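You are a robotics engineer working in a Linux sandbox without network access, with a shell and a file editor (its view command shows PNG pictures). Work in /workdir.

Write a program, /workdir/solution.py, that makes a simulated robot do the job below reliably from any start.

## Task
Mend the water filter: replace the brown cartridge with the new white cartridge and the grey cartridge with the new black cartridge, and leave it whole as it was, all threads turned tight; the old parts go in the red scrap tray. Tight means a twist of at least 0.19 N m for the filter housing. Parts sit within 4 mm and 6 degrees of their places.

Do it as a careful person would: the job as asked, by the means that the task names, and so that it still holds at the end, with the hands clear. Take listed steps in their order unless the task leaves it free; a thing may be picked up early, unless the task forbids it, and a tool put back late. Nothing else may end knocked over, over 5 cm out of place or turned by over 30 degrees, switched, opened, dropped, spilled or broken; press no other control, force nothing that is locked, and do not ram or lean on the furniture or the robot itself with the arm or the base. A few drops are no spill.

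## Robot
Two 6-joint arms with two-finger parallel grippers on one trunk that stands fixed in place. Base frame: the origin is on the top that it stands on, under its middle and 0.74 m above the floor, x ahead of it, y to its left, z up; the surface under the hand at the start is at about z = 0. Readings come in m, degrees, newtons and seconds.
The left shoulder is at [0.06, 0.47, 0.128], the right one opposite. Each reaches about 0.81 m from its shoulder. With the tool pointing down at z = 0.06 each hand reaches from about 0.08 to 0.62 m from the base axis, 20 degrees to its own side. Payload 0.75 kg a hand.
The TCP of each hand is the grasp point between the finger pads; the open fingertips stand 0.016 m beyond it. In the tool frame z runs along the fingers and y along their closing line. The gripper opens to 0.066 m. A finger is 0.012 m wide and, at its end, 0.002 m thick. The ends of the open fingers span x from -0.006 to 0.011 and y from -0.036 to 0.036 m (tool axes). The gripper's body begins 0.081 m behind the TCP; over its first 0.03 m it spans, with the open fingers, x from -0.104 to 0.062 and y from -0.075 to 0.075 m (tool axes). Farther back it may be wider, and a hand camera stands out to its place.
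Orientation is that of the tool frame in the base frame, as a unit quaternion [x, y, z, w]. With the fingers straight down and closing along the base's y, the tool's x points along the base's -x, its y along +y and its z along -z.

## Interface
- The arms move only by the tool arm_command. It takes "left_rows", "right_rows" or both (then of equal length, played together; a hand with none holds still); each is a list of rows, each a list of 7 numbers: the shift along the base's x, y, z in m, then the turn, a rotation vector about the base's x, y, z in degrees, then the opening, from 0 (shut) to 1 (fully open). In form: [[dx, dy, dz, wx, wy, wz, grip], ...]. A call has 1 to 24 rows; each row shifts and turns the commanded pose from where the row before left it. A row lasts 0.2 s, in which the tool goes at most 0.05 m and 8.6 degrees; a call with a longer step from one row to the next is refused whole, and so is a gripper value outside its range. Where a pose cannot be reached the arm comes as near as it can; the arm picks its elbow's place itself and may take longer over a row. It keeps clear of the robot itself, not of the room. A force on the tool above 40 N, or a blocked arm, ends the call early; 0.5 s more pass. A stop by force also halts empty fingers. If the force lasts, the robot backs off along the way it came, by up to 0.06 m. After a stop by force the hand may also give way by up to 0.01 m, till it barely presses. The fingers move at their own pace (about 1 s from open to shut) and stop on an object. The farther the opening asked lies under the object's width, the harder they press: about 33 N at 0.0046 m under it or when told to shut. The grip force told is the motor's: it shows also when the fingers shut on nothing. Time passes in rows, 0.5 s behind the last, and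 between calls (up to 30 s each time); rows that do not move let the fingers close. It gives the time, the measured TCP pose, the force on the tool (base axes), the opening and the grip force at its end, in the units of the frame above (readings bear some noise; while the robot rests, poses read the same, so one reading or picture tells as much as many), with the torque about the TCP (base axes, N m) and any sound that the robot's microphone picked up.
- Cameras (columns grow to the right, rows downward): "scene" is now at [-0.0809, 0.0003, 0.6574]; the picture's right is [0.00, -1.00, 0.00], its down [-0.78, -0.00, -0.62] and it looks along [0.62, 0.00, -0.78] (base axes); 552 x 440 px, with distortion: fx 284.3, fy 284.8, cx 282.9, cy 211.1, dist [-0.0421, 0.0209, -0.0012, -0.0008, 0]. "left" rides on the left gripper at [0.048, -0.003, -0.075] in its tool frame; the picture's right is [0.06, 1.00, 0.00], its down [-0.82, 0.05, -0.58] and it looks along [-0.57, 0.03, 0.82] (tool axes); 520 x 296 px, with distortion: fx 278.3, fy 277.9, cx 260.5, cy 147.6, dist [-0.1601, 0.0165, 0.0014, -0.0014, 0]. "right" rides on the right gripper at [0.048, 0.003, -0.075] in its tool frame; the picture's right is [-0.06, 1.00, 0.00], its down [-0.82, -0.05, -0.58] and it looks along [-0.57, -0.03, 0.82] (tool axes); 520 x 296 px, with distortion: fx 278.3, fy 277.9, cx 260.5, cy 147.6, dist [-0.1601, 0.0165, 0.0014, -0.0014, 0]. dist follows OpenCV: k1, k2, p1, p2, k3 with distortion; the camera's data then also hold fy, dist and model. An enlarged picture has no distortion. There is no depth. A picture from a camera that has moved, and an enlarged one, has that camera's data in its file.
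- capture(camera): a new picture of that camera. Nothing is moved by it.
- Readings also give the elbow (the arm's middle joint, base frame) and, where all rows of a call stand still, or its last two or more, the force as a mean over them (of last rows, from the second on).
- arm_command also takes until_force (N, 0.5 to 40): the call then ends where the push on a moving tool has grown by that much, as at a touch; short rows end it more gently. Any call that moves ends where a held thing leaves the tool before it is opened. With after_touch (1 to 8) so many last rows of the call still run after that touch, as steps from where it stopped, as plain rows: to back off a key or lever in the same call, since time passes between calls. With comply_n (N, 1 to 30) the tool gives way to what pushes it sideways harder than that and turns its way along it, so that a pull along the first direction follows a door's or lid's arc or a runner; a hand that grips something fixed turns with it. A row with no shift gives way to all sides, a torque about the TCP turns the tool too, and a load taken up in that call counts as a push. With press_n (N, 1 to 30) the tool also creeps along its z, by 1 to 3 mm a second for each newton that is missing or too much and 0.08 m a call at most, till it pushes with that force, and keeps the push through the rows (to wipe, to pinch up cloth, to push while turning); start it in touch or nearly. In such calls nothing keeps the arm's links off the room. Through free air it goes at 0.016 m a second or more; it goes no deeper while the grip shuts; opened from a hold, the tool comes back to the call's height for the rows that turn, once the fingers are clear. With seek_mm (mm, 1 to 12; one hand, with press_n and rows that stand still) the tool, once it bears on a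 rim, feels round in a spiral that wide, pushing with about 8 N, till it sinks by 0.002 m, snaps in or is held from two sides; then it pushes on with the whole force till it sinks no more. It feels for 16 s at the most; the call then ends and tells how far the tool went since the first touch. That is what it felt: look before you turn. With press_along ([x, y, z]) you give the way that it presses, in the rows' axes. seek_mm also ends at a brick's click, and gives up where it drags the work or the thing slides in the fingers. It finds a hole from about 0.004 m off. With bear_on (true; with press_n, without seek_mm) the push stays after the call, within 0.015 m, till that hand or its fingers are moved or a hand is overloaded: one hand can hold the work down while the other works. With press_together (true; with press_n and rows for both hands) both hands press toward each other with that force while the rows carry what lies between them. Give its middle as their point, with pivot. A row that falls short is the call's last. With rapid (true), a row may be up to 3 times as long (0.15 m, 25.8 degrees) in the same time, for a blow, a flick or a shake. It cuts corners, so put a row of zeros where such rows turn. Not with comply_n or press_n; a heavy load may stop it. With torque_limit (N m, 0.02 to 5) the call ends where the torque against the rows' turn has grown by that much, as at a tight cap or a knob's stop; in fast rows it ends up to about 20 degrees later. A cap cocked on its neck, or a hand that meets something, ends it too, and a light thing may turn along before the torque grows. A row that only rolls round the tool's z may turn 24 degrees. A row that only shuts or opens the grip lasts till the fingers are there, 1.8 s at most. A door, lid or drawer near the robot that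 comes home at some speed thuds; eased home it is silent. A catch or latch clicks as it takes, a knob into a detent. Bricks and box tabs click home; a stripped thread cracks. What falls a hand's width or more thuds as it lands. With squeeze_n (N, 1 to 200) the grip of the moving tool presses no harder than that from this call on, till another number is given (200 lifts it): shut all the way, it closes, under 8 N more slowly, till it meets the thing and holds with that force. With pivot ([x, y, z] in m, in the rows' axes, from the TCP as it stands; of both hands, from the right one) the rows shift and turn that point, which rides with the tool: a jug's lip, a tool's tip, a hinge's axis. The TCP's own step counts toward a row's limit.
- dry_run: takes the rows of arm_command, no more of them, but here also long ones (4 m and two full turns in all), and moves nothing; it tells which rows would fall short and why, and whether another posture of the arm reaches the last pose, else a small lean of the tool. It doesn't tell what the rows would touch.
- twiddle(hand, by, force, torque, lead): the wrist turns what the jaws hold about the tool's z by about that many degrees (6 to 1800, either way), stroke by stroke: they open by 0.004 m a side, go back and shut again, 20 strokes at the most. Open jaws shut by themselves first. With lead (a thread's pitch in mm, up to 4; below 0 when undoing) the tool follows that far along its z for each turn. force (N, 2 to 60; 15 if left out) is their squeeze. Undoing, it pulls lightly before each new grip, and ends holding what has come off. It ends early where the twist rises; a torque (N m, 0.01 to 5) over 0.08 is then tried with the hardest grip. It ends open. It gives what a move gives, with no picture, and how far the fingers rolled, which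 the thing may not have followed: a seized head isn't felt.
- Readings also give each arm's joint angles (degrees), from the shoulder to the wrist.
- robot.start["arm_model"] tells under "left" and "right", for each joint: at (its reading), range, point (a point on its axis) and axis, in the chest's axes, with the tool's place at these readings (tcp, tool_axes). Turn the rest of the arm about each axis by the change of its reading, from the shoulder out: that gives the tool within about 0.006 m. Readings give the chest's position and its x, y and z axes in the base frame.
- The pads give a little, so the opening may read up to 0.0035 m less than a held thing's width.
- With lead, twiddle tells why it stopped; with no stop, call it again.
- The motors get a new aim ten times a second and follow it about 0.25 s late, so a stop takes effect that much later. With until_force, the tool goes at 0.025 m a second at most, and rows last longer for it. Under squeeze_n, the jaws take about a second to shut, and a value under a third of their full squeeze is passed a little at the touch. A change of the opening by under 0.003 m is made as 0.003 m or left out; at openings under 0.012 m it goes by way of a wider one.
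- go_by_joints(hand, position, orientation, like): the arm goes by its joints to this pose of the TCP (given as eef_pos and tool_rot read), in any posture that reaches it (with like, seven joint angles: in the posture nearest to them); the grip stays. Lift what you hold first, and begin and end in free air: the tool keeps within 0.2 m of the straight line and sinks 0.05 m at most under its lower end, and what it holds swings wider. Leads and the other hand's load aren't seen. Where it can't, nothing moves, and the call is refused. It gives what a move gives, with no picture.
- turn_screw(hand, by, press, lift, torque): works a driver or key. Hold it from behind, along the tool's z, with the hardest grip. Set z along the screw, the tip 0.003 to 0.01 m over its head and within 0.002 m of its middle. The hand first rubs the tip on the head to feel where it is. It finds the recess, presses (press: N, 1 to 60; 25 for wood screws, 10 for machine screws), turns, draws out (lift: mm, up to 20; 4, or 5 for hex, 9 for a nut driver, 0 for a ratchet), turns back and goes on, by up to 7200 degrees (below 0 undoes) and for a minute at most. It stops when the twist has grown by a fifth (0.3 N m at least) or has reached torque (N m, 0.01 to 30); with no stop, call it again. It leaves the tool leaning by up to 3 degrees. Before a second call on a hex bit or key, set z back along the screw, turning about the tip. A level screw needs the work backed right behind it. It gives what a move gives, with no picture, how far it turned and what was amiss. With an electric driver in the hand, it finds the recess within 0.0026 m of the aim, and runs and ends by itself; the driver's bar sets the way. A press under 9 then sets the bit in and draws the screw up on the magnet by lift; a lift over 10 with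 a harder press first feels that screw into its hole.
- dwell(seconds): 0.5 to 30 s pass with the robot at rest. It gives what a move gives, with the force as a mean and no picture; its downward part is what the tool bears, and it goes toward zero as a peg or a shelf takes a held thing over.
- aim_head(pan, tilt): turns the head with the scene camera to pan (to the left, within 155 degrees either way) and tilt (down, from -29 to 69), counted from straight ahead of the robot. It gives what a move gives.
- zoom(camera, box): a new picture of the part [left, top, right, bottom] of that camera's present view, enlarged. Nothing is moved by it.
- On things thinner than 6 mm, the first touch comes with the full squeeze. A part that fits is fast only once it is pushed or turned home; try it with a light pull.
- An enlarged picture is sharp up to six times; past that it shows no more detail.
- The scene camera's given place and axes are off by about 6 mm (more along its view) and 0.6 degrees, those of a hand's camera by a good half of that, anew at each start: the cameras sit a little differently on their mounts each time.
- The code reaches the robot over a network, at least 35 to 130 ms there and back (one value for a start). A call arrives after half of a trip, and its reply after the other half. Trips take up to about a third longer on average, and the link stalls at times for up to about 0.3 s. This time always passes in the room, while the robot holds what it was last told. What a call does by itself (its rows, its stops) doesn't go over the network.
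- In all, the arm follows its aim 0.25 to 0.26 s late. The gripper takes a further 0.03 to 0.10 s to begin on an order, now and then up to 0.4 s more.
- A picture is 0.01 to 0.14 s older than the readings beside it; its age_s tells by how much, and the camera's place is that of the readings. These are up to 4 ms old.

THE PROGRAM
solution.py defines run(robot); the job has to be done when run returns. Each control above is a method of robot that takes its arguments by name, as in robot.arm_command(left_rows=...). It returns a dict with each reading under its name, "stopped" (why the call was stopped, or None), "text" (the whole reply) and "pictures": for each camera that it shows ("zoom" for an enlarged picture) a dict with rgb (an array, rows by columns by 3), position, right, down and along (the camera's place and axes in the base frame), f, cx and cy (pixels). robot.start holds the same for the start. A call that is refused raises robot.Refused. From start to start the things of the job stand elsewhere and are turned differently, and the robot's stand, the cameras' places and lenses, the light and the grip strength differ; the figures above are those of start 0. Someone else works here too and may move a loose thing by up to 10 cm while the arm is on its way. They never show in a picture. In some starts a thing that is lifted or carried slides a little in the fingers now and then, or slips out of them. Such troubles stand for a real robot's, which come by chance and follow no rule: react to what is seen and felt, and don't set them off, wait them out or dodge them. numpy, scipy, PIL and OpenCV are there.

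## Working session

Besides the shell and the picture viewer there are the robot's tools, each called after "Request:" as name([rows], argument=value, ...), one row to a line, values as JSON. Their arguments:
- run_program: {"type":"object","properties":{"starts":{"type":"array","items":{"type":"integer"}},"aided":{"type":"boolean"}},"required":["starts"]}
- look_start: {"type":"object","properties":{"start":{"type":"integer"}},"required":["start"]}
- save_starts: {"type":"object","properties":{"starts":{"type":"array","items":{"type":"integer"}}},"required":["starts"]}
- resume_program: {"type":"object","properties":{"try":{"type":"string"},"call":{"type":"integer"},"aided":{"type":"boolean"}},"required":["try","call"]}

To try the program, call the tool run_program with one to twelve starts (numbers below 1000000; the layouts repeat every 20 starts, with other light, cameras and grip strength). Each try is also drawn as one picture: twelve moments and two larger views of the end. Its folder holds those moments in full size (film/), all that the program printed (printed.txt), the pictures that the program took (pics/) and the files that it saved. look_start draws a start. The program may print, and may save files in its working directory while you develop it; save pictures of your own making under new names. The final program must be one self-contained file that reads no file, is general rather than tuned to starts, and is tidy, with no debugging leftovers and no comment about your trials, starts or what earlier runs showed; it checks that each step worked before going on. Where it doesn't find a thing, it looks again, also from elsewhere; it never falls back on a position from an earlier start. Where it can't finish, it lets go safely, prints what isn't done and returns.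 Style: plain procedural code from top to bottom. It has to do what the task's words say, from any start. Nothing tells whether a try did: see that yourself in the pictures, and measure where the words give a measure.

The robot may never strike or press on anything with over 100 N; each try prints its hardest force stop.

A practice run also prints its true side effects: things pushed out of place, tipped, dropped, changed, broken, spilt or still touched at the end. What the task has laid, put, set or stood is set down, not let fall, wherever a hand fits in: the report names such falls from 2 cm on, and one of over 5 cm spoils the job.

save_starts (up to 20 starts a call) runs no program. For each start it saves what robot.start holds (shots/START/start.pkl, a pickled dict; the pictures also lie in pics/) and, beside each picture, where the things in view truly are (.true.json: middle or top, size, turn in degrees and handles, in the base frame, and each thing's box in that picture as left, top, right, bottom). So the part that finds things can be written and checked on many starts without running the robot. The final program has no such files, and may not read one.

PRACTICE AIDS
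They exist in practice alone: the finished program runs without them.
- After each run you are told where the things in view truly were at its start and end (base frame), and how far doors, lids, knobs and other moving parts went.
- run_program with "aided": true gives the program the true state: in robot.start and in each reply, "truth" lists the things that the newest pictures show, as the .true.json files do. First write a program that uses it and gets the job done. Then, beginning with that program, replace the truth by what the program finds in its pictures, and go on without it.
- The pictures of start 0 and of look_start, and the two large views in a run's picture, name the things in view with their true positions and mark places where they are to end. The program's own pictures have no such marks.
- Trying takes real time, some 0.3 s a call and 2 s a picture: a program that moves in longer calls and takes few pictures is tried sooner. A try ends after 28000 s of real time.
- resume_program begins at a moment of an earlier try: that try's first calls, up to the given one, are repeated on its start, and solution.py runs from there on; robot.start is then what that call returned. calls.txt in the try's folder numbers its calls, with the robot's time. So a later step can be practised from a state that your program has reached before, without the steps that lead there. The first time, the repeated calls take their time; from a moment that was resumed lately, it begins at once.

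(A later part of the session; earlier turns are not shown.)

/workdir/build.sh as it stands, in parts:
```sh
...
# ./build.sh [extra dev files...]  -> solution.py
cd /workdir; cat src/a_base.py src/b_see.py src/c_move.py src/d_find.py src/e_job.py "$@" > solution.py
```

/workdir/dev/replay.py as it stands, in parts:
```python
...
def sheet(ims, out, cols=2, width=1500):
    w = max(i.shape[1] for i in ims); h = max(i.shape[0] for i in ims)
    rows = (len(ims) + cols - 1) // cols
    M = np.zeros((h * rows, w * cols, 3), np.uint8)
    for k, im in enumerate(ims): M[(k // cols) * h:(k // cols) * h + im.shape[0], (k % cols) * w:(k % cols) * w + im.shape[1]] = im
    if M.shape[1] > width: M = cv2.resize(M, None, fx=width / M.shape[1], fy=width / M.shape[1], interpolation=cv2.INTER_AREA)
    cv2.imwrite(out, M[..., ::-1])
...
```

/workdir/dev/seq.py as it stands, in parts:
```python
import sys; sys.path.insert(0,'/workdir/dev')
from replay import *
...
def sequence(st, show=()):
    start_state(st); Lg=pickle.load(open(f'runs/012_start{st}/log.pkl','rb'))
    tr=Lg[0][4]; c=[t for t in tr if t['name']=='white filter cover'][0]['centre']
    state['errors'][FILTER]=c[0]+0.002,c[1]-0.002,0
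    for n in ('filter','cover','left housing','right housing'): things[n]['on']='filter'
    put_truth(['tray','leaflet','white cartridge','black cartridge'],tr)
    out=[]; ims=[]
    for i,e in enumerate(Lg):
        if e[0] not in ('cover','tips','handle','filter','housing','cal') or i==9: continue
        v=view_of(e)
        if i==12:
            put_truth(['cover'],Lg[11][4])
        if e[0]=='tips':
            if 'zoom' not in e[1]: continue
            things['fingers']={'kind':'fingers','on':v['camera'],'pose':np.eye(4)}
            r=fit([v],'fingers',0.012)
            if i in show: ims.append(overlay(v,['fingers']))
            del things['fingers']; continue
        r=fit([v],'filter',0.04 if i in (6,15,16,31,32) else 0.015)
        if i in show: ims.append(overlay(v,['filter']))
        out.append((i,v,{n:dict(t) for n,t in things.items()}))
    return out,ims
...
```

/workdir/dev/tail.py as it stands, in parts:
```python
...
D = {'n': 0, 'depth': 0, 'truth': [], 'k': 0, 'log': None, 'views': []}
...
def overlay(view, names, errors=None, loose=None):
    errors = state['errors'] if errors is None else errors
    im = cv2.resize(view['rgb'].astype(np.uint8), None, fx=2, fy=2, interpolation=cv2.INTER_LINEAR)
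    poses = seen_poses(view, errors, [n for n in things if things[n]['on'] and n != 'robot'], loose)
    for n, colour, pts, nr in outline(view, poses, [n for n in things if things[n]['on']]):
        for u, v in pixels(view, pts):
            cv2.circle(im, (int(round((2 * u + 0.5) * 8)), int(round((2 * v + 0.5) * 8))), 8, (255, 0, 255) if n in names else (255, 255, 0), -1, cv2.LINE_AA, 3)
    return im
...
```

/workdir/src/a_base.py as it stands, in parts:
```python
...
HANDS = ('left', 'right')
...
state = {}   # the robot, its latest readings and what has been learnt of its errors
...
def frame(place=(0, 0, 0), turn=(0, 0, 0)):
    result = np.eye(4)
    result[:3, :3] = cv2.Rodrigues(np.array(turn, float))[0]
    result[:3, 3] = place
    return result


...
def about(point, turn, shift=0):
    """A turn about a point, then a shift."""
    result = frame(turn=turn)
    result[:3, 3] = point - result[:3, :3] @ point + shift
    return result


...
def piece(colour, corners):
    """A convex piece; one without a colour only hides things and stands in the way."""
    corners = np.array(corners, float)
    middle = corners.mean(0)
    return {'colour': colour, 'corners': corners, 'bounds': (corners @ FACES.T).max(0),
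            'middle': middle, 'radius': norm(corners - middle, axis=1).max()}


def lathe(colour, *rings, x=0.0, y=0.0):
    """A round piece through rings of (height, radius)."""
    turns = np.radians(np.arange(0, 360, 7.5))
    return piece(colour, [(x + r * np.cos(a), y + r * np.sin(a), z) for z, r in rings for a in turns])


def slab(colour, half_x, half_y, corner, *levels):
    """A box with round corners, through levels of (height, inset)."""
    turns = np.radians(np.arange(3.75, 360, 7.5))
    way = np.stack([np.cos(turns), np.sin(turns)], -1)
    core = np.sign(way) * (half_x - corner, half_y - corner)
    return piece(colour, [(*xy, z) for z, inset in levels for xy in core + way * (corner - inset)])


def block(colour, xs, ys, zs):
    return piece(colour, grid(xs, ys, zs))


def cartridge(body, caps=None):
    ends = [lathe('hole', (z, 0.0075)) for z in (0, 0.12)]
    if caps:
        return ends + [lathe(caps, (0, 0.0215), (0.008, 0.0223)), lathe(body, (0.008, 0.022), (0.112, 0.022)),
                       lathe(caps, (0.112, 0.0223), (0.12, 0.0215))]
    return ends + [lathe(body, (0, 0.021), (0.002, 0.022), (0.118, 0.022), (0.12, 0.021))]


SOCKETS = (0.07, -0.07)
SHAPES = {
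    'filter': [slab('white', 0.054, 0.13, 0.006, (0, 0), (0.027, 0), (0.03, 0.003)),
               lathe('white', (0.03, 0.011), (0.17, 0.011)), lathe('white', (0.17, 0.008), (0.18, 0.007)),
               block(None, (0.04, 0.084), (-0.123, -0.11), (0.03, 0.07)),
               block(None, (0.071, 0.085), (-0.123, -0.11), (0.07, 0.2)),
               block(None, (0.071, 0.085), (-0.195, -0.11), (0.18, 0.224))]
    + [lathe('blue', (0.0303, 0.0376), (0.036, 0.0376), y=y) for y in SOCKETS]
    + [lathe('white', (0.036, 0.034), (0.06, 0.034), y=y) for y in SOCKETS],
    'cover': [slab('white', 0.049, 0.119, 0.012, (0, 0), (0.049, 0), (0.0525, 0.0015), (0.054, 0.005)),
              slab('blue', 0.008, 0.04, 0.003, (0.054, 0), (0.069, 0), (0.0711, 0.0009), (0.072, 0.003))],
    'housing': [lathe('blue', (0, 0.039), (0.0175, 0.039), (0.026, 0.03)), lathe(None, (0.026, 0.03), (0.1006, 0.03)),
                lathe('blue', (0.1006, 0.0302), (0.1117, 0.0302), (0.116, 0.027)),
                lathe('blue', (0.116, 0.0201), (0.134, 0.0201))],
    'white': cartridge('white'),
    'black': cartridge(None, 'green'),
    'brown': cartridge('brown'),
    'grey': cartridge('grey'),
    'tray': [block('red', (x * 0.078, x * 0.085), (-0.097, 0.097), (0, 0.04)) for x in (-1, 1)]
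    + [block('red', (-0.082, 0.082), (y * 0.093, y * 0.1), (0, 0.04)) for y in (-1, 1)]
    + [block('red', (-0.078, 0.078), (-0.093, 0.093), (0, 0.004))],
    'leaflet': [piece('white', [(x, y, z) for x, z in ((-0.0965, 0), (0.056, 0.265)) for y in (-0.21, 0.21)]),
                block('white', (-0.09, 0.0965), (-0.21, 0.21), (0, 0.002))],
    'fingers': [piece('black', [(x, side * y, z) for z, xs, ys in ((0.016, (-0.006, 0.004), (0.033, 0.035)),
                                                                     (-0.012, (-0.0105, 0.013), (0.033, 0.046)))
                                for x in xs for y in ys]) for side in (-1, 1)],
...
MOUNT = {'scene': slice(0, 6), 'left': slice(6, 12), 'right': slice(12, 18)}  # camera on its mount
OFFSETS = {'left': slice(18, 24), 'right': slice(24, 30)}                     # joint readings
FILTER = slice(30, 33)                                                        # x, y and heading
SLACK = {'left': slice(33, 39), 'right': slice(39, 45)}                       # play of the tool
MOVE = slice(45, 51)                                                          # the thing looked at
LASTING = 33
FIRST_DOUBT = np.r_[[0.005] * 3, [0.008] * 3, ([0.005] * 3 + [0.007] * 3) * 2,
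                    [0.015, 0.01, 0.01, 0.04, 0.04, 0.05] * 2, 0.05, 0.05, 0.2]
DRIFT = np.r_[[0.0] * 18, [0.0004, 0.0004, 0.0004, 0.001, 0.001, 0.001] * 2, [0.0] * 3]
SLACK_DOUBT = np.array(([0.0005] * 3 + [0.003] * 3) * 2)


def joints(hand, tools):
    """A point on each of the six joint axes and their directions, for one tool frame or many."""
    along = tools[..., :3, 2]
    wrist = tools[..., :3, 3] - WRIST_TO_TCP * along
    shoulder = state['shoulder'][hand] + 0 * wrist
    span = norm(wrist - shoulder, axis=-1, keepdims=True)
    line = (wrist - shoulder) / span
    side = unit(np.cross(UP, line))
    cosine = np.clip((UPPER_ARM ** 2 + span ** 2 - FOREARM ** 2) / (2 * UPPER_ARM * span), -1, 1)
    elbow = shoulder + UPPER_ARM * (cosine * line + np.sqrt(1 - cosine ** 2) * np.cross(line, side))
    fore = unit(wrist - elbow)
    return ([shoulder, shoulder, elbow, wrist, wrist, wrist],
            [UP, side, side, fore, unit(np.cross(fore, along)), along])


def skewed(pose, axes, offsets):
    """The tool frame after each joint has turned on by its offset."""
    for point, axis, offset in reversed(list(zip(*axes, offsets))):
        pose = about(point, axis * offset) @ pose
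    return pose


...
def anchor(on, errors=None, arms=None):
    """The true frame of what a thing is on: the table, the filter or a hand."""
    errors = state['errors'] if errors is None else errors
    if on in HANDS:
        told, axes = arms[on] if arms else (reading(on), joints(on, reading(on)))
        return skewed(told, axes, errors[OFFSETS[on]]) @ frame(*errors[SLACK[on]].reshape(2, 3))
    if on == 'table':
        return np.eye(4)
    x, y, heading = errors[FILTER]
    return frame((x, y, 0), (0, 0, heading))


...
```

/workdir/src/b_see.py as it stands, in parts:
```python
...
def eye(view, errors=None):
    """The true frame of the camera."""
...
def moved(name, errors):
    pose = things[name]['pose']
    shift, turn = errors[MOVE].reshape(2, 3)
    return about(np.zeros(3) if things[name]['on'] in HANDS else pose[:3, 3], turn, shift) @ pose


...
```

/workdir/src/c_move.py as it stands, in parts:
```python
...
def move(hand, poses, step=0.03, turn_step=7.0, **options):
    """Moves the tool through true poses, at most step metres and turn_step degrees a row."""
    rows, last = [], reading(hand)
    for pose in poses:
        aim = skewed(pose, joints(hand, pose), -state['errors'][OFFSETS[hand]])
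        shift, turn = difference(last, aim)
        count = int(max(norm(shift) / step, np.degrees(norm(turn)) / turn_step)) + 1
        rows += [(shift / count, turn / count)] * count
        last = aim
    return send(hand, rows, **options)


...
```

```bash
cd /workdir && python3 - <<'EOF'
p='src/a_base.py'; s=open(p).read()
a=s.index("def slab("); b=s.index("def block(")
s=s[:a]+'''def slab(colour, half_x, half_y, zs, corner, fillets):
    """A box with round corners whose lower and upper edges are rounded by the two fillets."""
    turns = np.radians(np.arange(3.75, 360, 7.5))
    way = np.stack([np.cos(turns), np.sin(turns)], -1)
    core = np.sign(way) * (half_x - corner, half_y - corner)
    levels = [(z + side * fillet * (1 - np.sin(a)), corner - fillet * (1 - np.cos(a)))
              for z, side, fillet in zip(zs, (1, -1), fillets) for a in np.radians((0, 30, 60, 90))]
    return piece(colour, np.unique([(*xy, z) for z, radius in levels for xy in core + way * radius], axis=0))


'''+s[b:]
a=s.index("def cartridge("); b=s.index("    'fingers': [piece(")
s=s[:a]+'''def cartridge(body, caps=None):
    ends = [lathe('hole', (z, 0.0078)) for z in (0, 0.12)]
    if caps:
        return ends + [lathe(caps, (0, 0.0222), (0.0063, 0.0232)), lathe(body, (0.0063, 0.0215), (0.1137, 0.0215)),
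                       lathe(caps, (0.1137, 0.0232), (0.12, 0.0222))]
    return ends + [lathe(body, (0, 0.0218), (0.002, 0.0226), (0.118, 0.0226), (0.12, 0.0218))]


SOCKETS = (0.07, -0.07)
SHAPES = {
    'filter': [slab('white', 0.0543, 0.1345, (0, 0.03), 0.0046, (0.004, 0.004)),
               lathe('white', (0.03, 0.0109), (0.161, 0.0109)), lathe('white', (0.161, 0.008), (0.171, 0.0076)),
               block(None, (0.04, 0.084), (-0.123, -0.11), (0.03, 0.07)),
               block(None, (0.071, 0.085), (-0.123, -0.11), (0.07, 0.2)),
               block(None, (0.071, 0.085), (-0.195, -0.11), (0.18, 0.224))]
    + [lathe('blue', (0.0303, 0.038), (0.036, 0.038), y=y) for y in SOCKETS]
    + [lathe('white', (0.036, 0.034), (0.06, 0.034), y=y) for y in SOCKETS],
    'cover': [slab('white', 0.0494, 0.1192, (0, 0.0514), 0.013, (0.008, 0.009)),
              slab('blue', 0.0078, 0.0398, (0.0514, 0.0722), 0.004, (0, 0.0039))],
    'housing': [lathe('blue', (0, 0.0389), (0.0167, 0.0389), (0.026, 0.03)), lathe(None, (0.026, 0.03), (0.1, 0.03)),
                lathe('blue', (0.1002, 0.0301), (0.111, 0.0301), (0.116, 0.027)),
                lathe('blue', (0.116, 0.0196), (0.134, 0.0196))],
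    'white': cartridge('white'),
    'black': cartridge(None, 'green'),
    'brown': cartridge('brown'),
    'grey': cartridge('grey'),
    'tray': [block('red', (x * 0.078, x * 0.084), (-0.095, 0.095), (0, 0.039)) for x in (-1, 1)]
    + [block('red', (-0.08, 0.08), (y * 0.093, y * 0.099), (0, 0.039)) for y in (-1, 1)]
    + [block('red', (-0.078, 0.078), (-0.093, 0.093), (0, 0.004))],
    'leaflet': [piece('white', [(x, y, z) for x, z in ((-0.0955, 0), (0.053, 0.266)) for y in (-0.21, 0.21)]),
                block('white', (-0.09, 0.0965), (-0.208, 0.208), (0, 0.002))],
'''+s[b:]
open(p,'w').write(s)
EOF
cat > /tmp/g.py <<'EOF'
import sys; sys.path.insert(0,'/workdir/dev')
from seq import *
import io
D['log']=io.StringIO()
for st in (0,5,8,12,18,19):
    D['log']=io.StringIO()
    out,_=sequence(st); Ls=D['log'].getvalue().split('\n')
    print(st,[l[l.index('ERR=')+4:l.index(' ttilt')] for l in (Ls[0],Ls[5],Ls[24],Ls[40])], sum('seen' in l for l in Ls), len(Ls)-1)
    e=state['errors']; print('   ',(e[:3]*1e3).round(1),(e[6:9]*1e3).round(1),(e[12:15]*1e3).round(1),np.degrees(e[18:30]).round(1), (np.sqrt(np.diag(state['doubt']))[30:32]*1e3).round(1))
EOF
python3 /tmp/g.py
```

```text
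0 ['[-4.  -4.6  0. ]', '[-2.1 -6.2  0. ]', '[ 1.5 -7.3  0. ]', '[ 8.1 -0.4  0. ]'] 41 41
    [-1.7 -6.2 14.6] [-2.5  3.5 -0.9] [4.9 1.  6.9] [ 1.3 -0.2  0.4 -1.3 -1.3 -0.8 -1.1 -0.1  0.4  2.  -1.5  1.4] [0.7 0.5]
5 ['[-12.8   6.    0. ]', '[-4.6  7.2  0. ]', '[ 5.1 -5.1  0. ]', '[ 7.8 -1.4  0. ]'] 40 41
    [  7.9 -17.3  13.4] [ 0.   5.5 -5.7] [ -1.4   0.8 -10.4] [ 1.7 -0.1 -0.  -3.8 -1.1  3.6 -0.4 -0.4  0.1 -0.8 -1.1  3.6] [0.7 0.5]
8 ['[-1.1 -2.6  0. ]', '[-2.3  1.7  0. ]', '[-0.4 -5.4  0. ]', '[ 2.5 -1.8  0. ]'] 39 41
    [ 1.1 -4.7 -0.1] [-2.9  3.7  3.3] [-0.1  7.9 -1.6] [ 1.1  0.1  0.1 -2.   0.6  3.7 -1.4 -0.1 -0.   1.1  1.5  0.1] [0.7 0.6]
12 ['[-6.9  3.1  0. ]', '[-3.3 -2.4  0. ]', '[-4.4 -5.8  0. ]', '[-0.5  0.1  0. ]'] 40 41
    [ 2.7 -1.7 11.6] [ 1.   2.5 -2. ] [-2.3  4.2 -4. ] [ 0.2 -0.2  0.6  1.  -0.1 -0.1 -1.7 -0.5  0.3  2.   2.  -3.2] [0.7 0.6]
18 ['[ 7.9 -9.1  0. ]', '[ 5.1 -4.   0. ]', '[ 8.2 -7.1  0. ]', '[ 9.4 -4.8  0. ]'] 40 41
    [-5.7 -2.7 -2.4] [-0.4  5.5  0. ] [ 5.7 -0.2  2. ] [-0.6  0.3 -0.3  1.3 -2.8 -0.4 -1.1  0.   0.3 -1.1  0.1  0.9] [0.7 0.6]
19 ['[ 1.4 -1.5  0. ]', '[3. 1. 0.]', '[-2.7 -5.1  0. ]', '[5.8 3.5 0. ]'] 39 41
    [ 2.9 -4.3  7.3] [0.1 4.5 3.3] [1.3 6.7 8.4] [ 2.1  0.4  0.2 -1.4  2.2  1.3 -0.6 -0.4  0.7  2.3 -3.7 -3.3] [0.7 0.5]
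```

```bash
cd /workdir && python3 /tmp/f.py; cat > /tmp/g.py <<'EOF'
import sys; sys.path.insert(0,'/workdir/dev')
from seq import *
import io, seq, replay
mount={(0,'left'):[1.4,-2.1,-3],(0,'right'):[-.4,7,4.4],(5,'left'):[2.9,.4,-7.6],(5,'right'):[9.5,.7,-7],(8,'left'):[-2.3,-2.7,-.1],(8,'right'):[-4.2,-2.3,-6],(12,'left'):[.2,3,-3.8],(12,'right'):[1,-3.8,-5.9],(18,'left'):[1.4,-2.8,-3.3],(18,'right'):[.7,4.2,.7],(19,'left'):[-3.8,2.6,-1.4],(19,'right'):[-1.7,1.2,3.8]}
f0=seq.fit
if 'nofing' in sys.argv: seq.fit=lambda v,n,*a: f0(v,n,*a) if n!='fingers' else D['log'].write('seen\n')
for st in (0,5,8,12,18,19):
    D['log']=io.StringIO()
    out,_=sequence(st); Ls=D['log'].getvalue().split('\n')
    print(st,[l[l.index('ERR=')+4:l.index(' ttilt')] for l in (Ls[0],Ls[5],Ls[24],Ls[40])], [l[:70] for l in Ls[:-1] if 'seen' not in l])
    e=state['errors']; print('   ',[(state['camera'][h][:3,:3]@e[MOUNT[h]][:3]*1e3-mount[st,h]).round(1) for h in HANDS],np.degrees(e[18:30]).round(1), (np.sqrt(np.diag(state['doubt']))[30:32]*1e3).round(1))
EOF
python3 /tmp/g.py nofing
```

```text
0.28 {'xa': -0.006, 'xb': 0.0059, 'y0': 0.033, 't0': 0.002, 'xa1': -0.0105, 'xb1': 0.0244, 'y1': 0.046}
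[-3.0396 -0.218   1.0422] [3.5098 1.5351 0.9258] [-2.648   0.232  -1.3912]
0 ['[-4.  -4.6  0. ]', '[-1.4 -5.8  0. ]', '[ 0.7 -4.2  0. ]', '[ 4. -1.  0.]'] []
    [array([-0.9,  0.1,  0.2]), array([-0.2, -1.1, -0.7])] [ 0.6 -0.1  0.2 -1.2 -1.  -1.1 -0.6  0.2 -0.1  2.  -1.1  1.8] [1.2 1. ]
5 ['[-12.8   6.    0. ]', '[-7.   9.6  0. ]', '[ 1.  -3.9  0. ]', '[ 4.8 -0.8  0. ]'] ["FIT043 filter filter ['right'] -> gone m/v/w 64/172/256 sur 2 c=[0.323"]
    [array([-1.2, -0.1, -1. ]), array([-1.4, -1.7, -1.8])] [ 1.3 -0.  -0.1 -3.7 -1.   3.7  0.  -0.2 -0.2 -0.9 -0.9  4.1] [1.1 0.9]
8 ['[-1.1 -2.6  0. ]', '[-2.7 -0.7  0. ]', '[-3.2 -3.3  0. ]', '[-1.3 -1.6  0. ]'] ["FIT081 filter filter ['right'] -> gone m/v/w 43/135/256 sur 0 c=[0.377", "FIT082 filter filter ['right'] -> gone m/v/w 53/149/256 sur 0 c=[0.377"]
    [array([-0.2, -0.3, -0.3]), array([ 2. ,  0.8, -0.3])] [ 0.7  0.2  0.1 -1.9  0.7  3.4 -0.8  0.1 -0.2  1.   1.7  0.4] [1.1 1. ]
12 ['[-6.9  3.1  0. ]', '[-5.2 -0.1  0. ]', '[-3.2 -0.7  0. ]', '[-3.5  0.   0. ]'] ["FIT121 filter filter ['left'] -> gone m/v/w 53/159/252 sur 0 c=[0.3748"]
    [array([2.1, 0.3, 0.5]), array([ 2.1,  1.8, -0.5])] [-0.5 -0.1  0.4  1.2  0.2 -0.2 -1.1 -0.2 -0.1  1.9  2.3 -2.6] [1.4 1.2]
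18 ['[ 7.9 -9.1  0. ]', '[ 7.9 -5.2  0. ]', '[ 7.2 -3.1  0. ]', '[ 4.6 -5.1  0. ]'] ["FIT160 filter filter ['right'] -> gone m/v/w 66/190/251 sur 0 c=[0.387"]
    [array([-2.9,  1.7,  0.8]), array([ 1.5, -0.1,  0.4])] [-1.2  0.3 -0.5  1.4 -2.5 -0.8 -0.3  0.1  0.2 -1.3  0.3  1. ] [1.3 1.1]
19 ['[ 1.4 -1.5  0. ]', '[ 2.8 -3.4  0. ]', '[-4.4 -1.7  0. ]', '[2.7 3.8 0. ]'] ["FIT198 filter filter ['right'] -> gone m/v/w 18/111/240 sur 3 c=[0.332", "FIT199 filter filter ['right'] -> gone m/v/w 29/115/218 sur 0 c=[0.332"]
    [array([ 1.6, -1.2,  1.5]), array([-3.6, -1.8, -0.9])] [ 1.6  0.5 -0.1 -1.2  2.4  1.1  0.2 -0.   0.1  1.8 -3.5 -3.2] [1.1 0.8]
```

```bash
cd /workdir && cat >> /tmp/f.py <<'EOF'
for v in V: print(v['k'], (v['x'][:3]*1e3).round(1), mount[v['k']], np.degrees(v['x'][3:]).round(2))
sheet('z',[overlay(moved(v['pic'],v['x'],v['pic']['position']),B,SH,v['M'],1) for v in V],3)
EOF
python3 /tmp/f.py; cat /tmp/c.py | head -60
```

```text
0.28 {'xa': -0.006, 'xb': 0.0059, 'y0': 0.033, 't0': 0.002, 'xa1': -0.0105, 'xb1': 0.0244, 'y1': 0.046}
[-3.0396 -0.218   1.0422] [3.5098 1.5351 0.9258] [-2.648   0.232  -1.3912]
(0, 'left') [-2.7 -2.3 -1.6] [1.4, -2.1, -3] [ 0.2   0.04 -0.12]
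(0, 'right') [-5.7  4.5  5.3] [-0.4, 7, 4.4] [-0.28 -0.01  0.12]
(5, 'left') [-1.8 -0.6 -6.8] [2.9, 0.4, -7.6] [ 0.17  0.01 -0.07]
(5, 'right') [ 6.9 -1.2 -6.5] [9.5, 0.7, -7] [-0.09  0.03  0.03]
(8, 'left') [-5.9 -3.   1.4] [-2.3, -2.7, -0.1] [ 0.19  0.02 -0.12]
(8, 'right') [-6.  -0.2 -5.7] [-4.2, -2.3, -6] [ 0.04 -0.03 -0.04]
(12, 'left') [-1.7  0.7 -2.1] [0.2, 3, -3.8] [-0.03 -0.01  0.02]
(12, 'right') [ 5.5 -4.3 -4.6] [1, -3.8, -5.9] [-0.08  0.04  0.03]
(18, 'left') [-5.6 -0.6 -3.6] [1.4, -2.8, -3.3] [ 0.28 -0.05 -0.17]
(18, 'right') [-2.1  6.1  2.3] [0.7, 4.2, 0.7] [-0.16  0.02  0.04]
(19, 'left') [-1.8  2.5  1.8] [-3.8, 2.6, -1.4] [ 0.03  0.02 -0.05]
(19, 'right') [-10.8   1.4   3.5] [-1.7, 1.2, 3.8] [-0.08 -0.11  0.05]
import sys; sys.path.insert(0,'/workdir/dev')
from fit1 import *
views=pickle.load(open('/tmp/views2.pkl','rb'))
def chain(m,q):
    R=np.eye(3); t=np.zeros(3); ax=[];pt=[]
    for i in (0,1,3,4,5,6):
        a=np.array(m['axis'][i]); p=np.array(m['point'][i]); ax.append(R@a); pt.append(R@p+t)
        Q=Rot.from_rotvec(a*np.radians(q[i]-m['at'][i])).as_matrix()
        t=R@(p-Q@p)+t; R=R@Q
    o=np.array([0,0,.128])
    return np.array(ax),np.array(pt)+o,R@np.array(m['tcp'])+t+o
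for s in (0,5,8,12,18,19):
    model=pickle.load(open(f'runs/012_start{s}/log.pkl','rb'))[-1][2]
    for h in ('left','right'):
        V=[v for v in views if v['s']==s and v['cam']==h and v['n']>90 and v['med']<.4]
        out=[]
        for mode in ('const','joint','sag'):
            As=[]
            for v in V:
                ax,pt,tcp=chain(model[h],v['r'][h+'_joint angles']); p=v['about']; R=Rot.from_quat(v['r'][h+'_tool_rot']).as_matrix()
                J=np.vstack([np.cross(ax,p-pt).T,ax.T]); c=v['pic']['position']
                Mt=np.zeros((6,6)); Mt[:3,:3]=R; Mt[3:,3:]=R; Mt[:3,3:]=np.cross(R.T,p-c).T
                g=np.array([0,0,-1.]); com=[(pt[1]+pt[2])/2,(pt[2]+pt[4])/2,(pt[4]+p)/2]; ms=[.8,.8,.9]
                tau=np.array([sum(ms[k]*9.8*ax[j]@np.cross(com[k]-pt[j],g) for k in range(3) if k>=[0,0,1,2,2,2][j]) for j in range(6)])
                if mode=='const': A=np.eye(6); sg=[.02]*3+[.1]*3
                elif mode=='joint': A=np.hstack([J,Mt]); sg=[.05]*6+[.004]*3+[.006]*3
                else: A=np.hstack([J,Mt,(J*tau)[:,[1,2,3,4]]]); sg=[.05]*6+[.004]*3+[.006]*3+[.005,.01,.03,.03]
                As.append(A)
            Ws=[np.linalg.inv(np.linalg.inv(v['H'])+np.diag([.0005]*3+[.002]*3)**2) for v in V]
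            N=sum(A.T@W@A for A,W in zip(As,Ws))+np.diag(1/np.array(sg)**2); th=np.linalg.solve(N,sum(A.T@W@v['x'] for A,W,v in zip(As,Ws,V)))
            e=np.array([v['x']-A@th for A,v in zip(As,V)])
            out.append('%s %s %s'%(mode,(e[:,:3].std(0)*1e3).round(1),np.degrees(e[:,3:].std(0)).round(2)))
            if mode=='joint': t1=th
        print(s,h,len(V),' | '.join(out)); print('     dq',np.degrees(t1[:6]).round(2),'mount',(t1[6:9]*1e3).round(1),np.degrees(t1[9:12]).round(1),'sag',np.degrees(th[12:]).round(2))
```

View /workdir/pics/z.png

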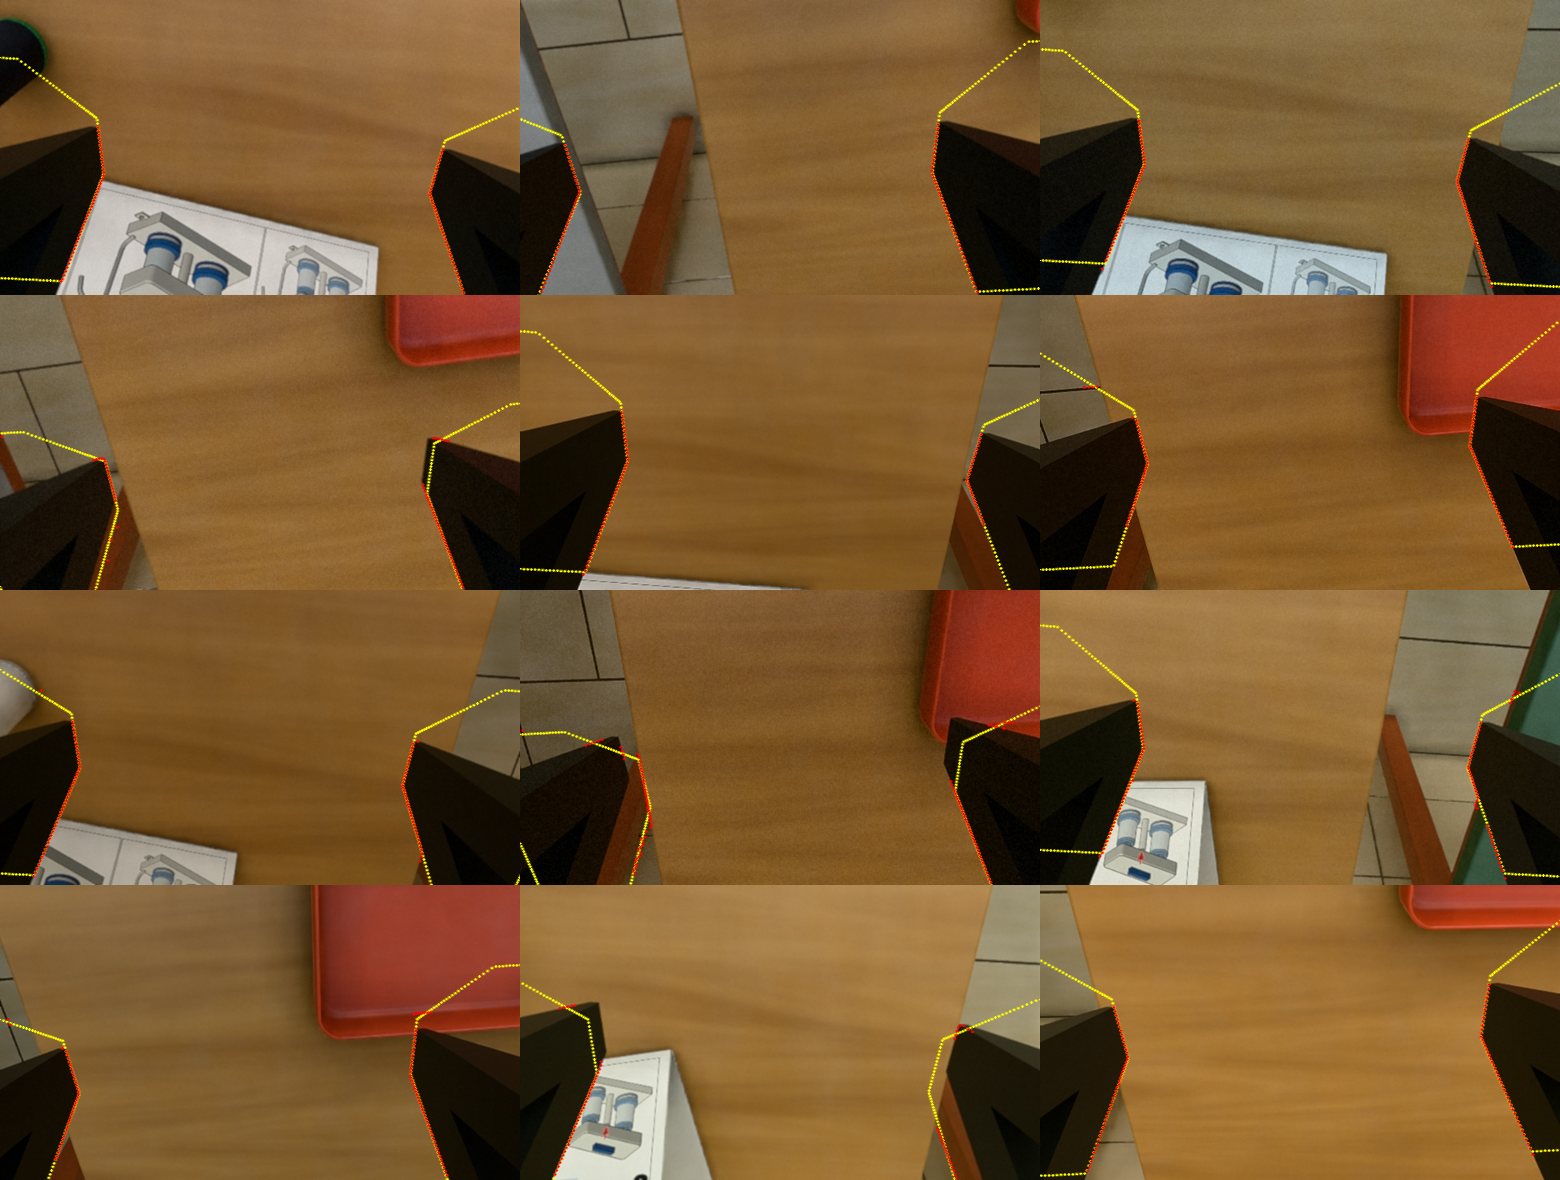

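```bash
cd /workdir && python3 - <<'EOF'
p='src/a_base.py'; s=open(p).read()
a=s.index("OFFSETS = {"); b=s.index("def joints(")
s=s[:a]+'''OFFSETS = {'left': slice(18, 24), 'right': slice(24, 30)}                     # joint readings
SHIFTS = {'left': slice(30, 36), 'right': slice(36, 42)}                      # arm's foot, gripper
FILTER = slice(42, 45)                                                        # x, y and heading
SLACK = {'left': slice(45, 51), 'right': slice(51, 57)}                       # play of the tool
MOVE = slice(57, 63)                                                          # the thing looked at
LASTING = 45
FIRST_DOUBT = np.r_[[0.005] * 3, [0.008] * 3, ([0.004] * 3 + [0.007] * 3) * 2,
                    [0.015, 0.01, 0.01, 0.04, 0.04, 0.05] * 2, [0.003] * 12, 0.05, 0.05, 0.2]
DRIFT = np.r_[[0.0] * 18, [0.0004, 0.0004, 0.0004, 0.001, 0.001, 0.001] * 2, [0.0] * 15]
SLACK_DOUBT = np.array(([0.0005] * 3 + [0.003] * 3) * 2)


'''+s[b:]
s=s.replace('''def skewed(pose, axes, offsets):
    """The tool frame after each joint has turned on by its offset."""
    for point, axis, offset in reversed(list(zip(*axes, offsets))):
        pose = about(point, axis * offset) @ pose
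    return pose
''','''def skewed(hand, pose, axes, errors):
    """The true tool frame for one that is read; with the errors negated, the other way round."""
    for point, axis, offset in reversed(list(zip(*axes, errors[OFFSETS[hand]]))):
        pose = about(point, axis * offset) @ pose
    at_foot, at_gripper = errors[SHIFTS[hand]].reshape(2, 3)
    return frame(at_foot) @ pose @ frame(at_gripper)
''')
s=s.replace("skewed(told, axes, errors[OFFSETS[on]])","skewed(on, told, axes, errors)")
s=s.replace("((0.016, (-0.006, 0.004), (0.033, 0.035)),","((0.016, (-0.0015, 0.0085), (0.033, 0.035)),").replace("(-0.012, (-0.0105, 0.013), (0.033, 0.046)))","(-0.012, (-0.006, 0.0165), (0.033, 0.046)))")
open(p,'w').write(s)
p='src/c_move.py'; s=open(p).read()
s=s.replace("skewed(pose, joints(hand, pose), -state['errors'][OFFSETS[hand]])","skewed(hand, pose, joints(hand, pose), -state['errors'])")
open(p,'w').write(s)
EOF
cat > /tmp/g.py <<'EOF'
import sys; sys.path.insert(0,'/workdir/dev')
from seq import *
import io, seq, replay
b0=seq.start_state
def ss(st):
    r=b0(st)
    if 'pin' in sys.argv: state['doubt'][FILTER,FILTER]=np.eye(3)*1e-9
    return r
seq.start_state=ss
ims=[]
for st in (0,5,8,12,18,19):
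    D['log']=io.StringIO()
    out,im=sequence(st,(3,5)); Ls=D['log'].getvalue().split('\n'); ims+=im
    print(st,[l[l.index('ERR=')+4:l.index(' ttilt')] for l in (Ls[0],Ls[5],Ls[24],Ls[40])], [l[7:60] for l in Ls[:-1] if 'seen' not in l or 'fingers' in l])
    e=state['errors']; sd=np.sqrt(np.diag(state['doubt']))
    for h in HANDS: print('   ',h,'cam',(state['camera'][h][:3,:3]@e[MOUNT[h]][:3]*1e3).round(1),np.degrees(e[MOUNT[h]][3:]).round(1),'foot/grip',(e[SHIFTS[h]]*1e3).round(1),'dq',np.degrees(e[OFFSETS[h]]).round(1))
print((sd[SHIFTS[h]]*1e3).round(1),(sd[FILTER]*1e3).round(1))
sheet(ims,'pics/z.png',3)
EOF
sed -i 's/c\[0\]+0.002,c\[1\]-0.002,0/c[0],c[1],0/' dev/seq.py; python3 /tmp/g.py pin
```

```text
0 ['[-0. -0.  0.]', '[-0. -0.  0.]', '[ 0. -0.  0.]', '[ 0. -0.  0.]'] ["fingers left ['leftZ'] -> seen m/v/w 114/116/240 sur ", "fingers right ['rightZ'] -> seen m/v/w 97/102/240 sur"]
    left cam [ 1.6 -2.6 -1.2] [0.4 0.1 0. ] foot/grip [-2.9  2.1  1.6 -0.9  0.6 -0.5] dq [ 0.4 -0.1  0.3 -1.2 -1.1 -1.1]
    right cam [-0.6  5.3  5.9] [-0.3 -0.3 -0.1] foot/grip [-3.6 -0.9  1.  -0.7  2.  -0.8] dq [-0.5  0.2 -0.1  2.  -1.2  2. ]
5 ['[-0.  0.  0.]', '[-0.  0.  0.]', '[-0. -0.  0.]', '[0. 0. 0.]'] ["fingers left ['leftZ'] -> seen m/v/w 115/124/240 sur ", "fingers right ['rightZ'] -> seen m/v/w 109/117/240 su", "filter filter ['right'] -> gone m/v/w 65/174/257 sur "]
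    left cam [ 2.8 -0.4 -6.2] [ 0.2 -0.2 -0. ] foot/grip [-3.3  2.9  1.4 -1.2 -0.2 -1.2] dq [ 1.1  0.  -0.1 -3.7 -1.   3.5]
    right cam [ 9.5 -0.4 -7.8] [ 0.4 -0.   0.3] foot/grip [-3.2 -1.2 -0.7 -1.9  0.2 -1.7] dq [ 0.3 -0.2 -0.2 -0.9 -1.   4.2]
8 ['[-0.  0.  0.]', '[-0.  0.  0.]', '[-0. -0.  0.]', '[-0. -0.  0.]'] ["fingers left ['leftZ'] -> seen m/v/w 105/111/240 sur ", "fingers right ['rightZ'] -> seen m/v/w 114/118/240 su", "filter filter ['right'] -> gone m/v/w 43/136/258 sur ", "filter filter ['right'] -> gone m/v/w 54/150/259 sur "]
    left cam [-0.9 -3.1  1.8] [-0.1 -0.   0. ] foot/grip [ 0.4  1.2  1.4 -1.2 -0.1 -0.9] dq [ 0.8  0.2  0.  -1.9  0.7  3.5]
    right cam [-1.1 -0.2 -5.1] [-0.1 -0.   0. ] foot/grip [ 2.   0.3  0.4 -1.4 -1.5 -1.2] dq [-0.7  0.2 -0.2  1.   1.6  0.4]
12 ['[-0.  0.  0.]', '[-0.  0.  0.]', '[-0.  0.  0.]', '[-0.  0.  0.]'] ["fingers left ['leftZ'] -> seen m/v/w 110/116/240 sur ", "fingers right ['rightZ'] -> seen m/v/w 116/123/240 su", "filter filter ['left'] -> gone m/v/w 53/159/252 sur 0"]
    left cam [ 3.3  0.6 -1.5] [-0.1  0.1 -0.1] foot/grip [ 0.8 -0.6  0.5 -1.4  2.6 -1.4] dq [-0.2  0.   0.4  1.2  0.1 -0.1]
    right cam [ 3.5 -1.8 -4.3] [0.  0.3 0.1] foot/grip [ 4.4 -1.8  0.9 -0.7 -0.9 -1.6] dq [-0.9 -0.1 -0.1  1.9  2.2 -2.7]
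18 ['[ 0. -0.  0.]', '[ 0. -0.  0.]', '[ 0. -0.  0.]', '[ 0. -0.  0.]'] ["fingers left ['leftZ'] -> seen m/v/w 102/112/240 sur ", "fingers right ['rightZ'] -> seen m/v/w 99/107/240 sur", "filter filter ['right'] -> gone m/v/w 66/189/250 sur "]
    left cam [-0.2 -1.1 -2.7] [-0.5  0.1 -0.2] foot/grip [-6.4  0.7 -0.4 -0.3 -1.6 -0.4] dq [-0.8  0.1 -0.4  1.4 -2.4 -0.9]
    right cam [2.8 5.9 2.7] [ 0.   0.2 -0.1] foot/grip [ 1.9  0.9  0.2 -0.4 -2.  -1.3] dq [ 0.4  0.1  0.2 -1.3  0.3  1.1]
19 ['[ 0. -0.  0.]', '[ 0. -0.  0.]', '[-0. -0.  0.]', '[0. 0. 0.]'] ["fingers left ['leftZ'] -> seen m/v/w 109/110/240 sur ", "fingers right ['rightZ'] -> seen m/v/w 92/105/240 sur", "filter filter ['right'] -> gone m/v/w 21/112/237 sur ", "filter filter ['right'] -> gone m/v/w 29/114/219 sur "]
    left cam [-1.6 -0.2  1.8] [-0.1  0.2 -0.1] foot/grip [ 4.1  1.7  1.3 -0.7  1.3 -0.6] dq [ 0.6  0.6 -0.1 -1.2  2.3  1.3]
    right cam [-6.2  1.5  3.9] [ 0.  -0.1 -0.2] foot/grip [-7.6 -2.4 -0.5  0.1 -0.8 -1. ] dq [-0.3 -0.   0.1  1.8 -3.5 -2.6]
[1.6 1.3 1.9 0.7 0.7 1.5] [0. 0. 0.]
```

View /workdir/pics/z.png

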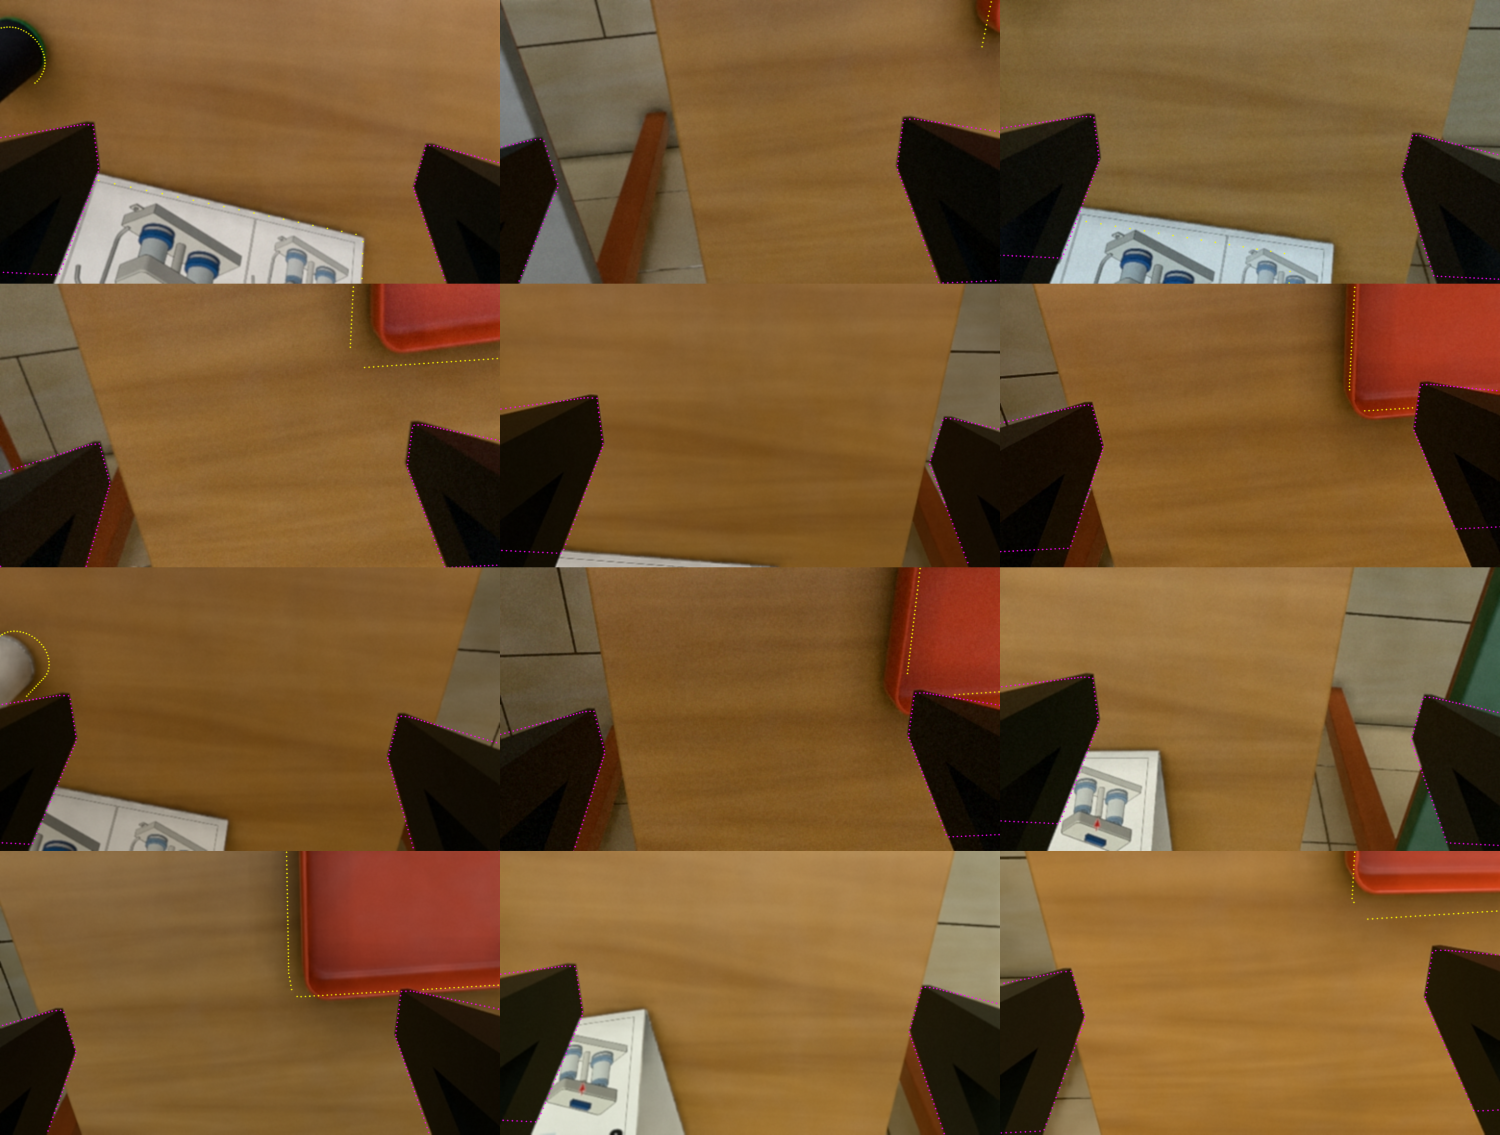

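```bash
cd /workdir && python3 - <<'EOF'
p='src/a_base.py'; s=open(p).read()
s=s.replace("[0.003] * 12, 0.05","([0.004] * 3 + [0.0015] * 3) * 2, 0.05")
s=s.replace("(-0.0015, 0.0085)","(-0.0024, 0.0076)").replace("(-0.006, 0.0165)","(-0.007, 0.0156)")
open(p,'w').write(s)
EOF
cat > /tmp/g2.py <<'EOF'
import sys; sys.path.insert(0,'/workdir/dev')
from seq import *
import io, seq, replay
ims=[]
f0=seq.fit
def f(v,n,*a):
    r=f0(v,n,*a)
    if r!='seen': ims.append(overlay(v[0],[n]))
    return r
seq.fit=f
for st in (5,8,12,18,19):
    D['log']=io.StringIO(); sequence(st)
sheet(ims,'pics/z.png',3)
EOF
python3 /tmp/g2.py
```

```text
(no output)
```

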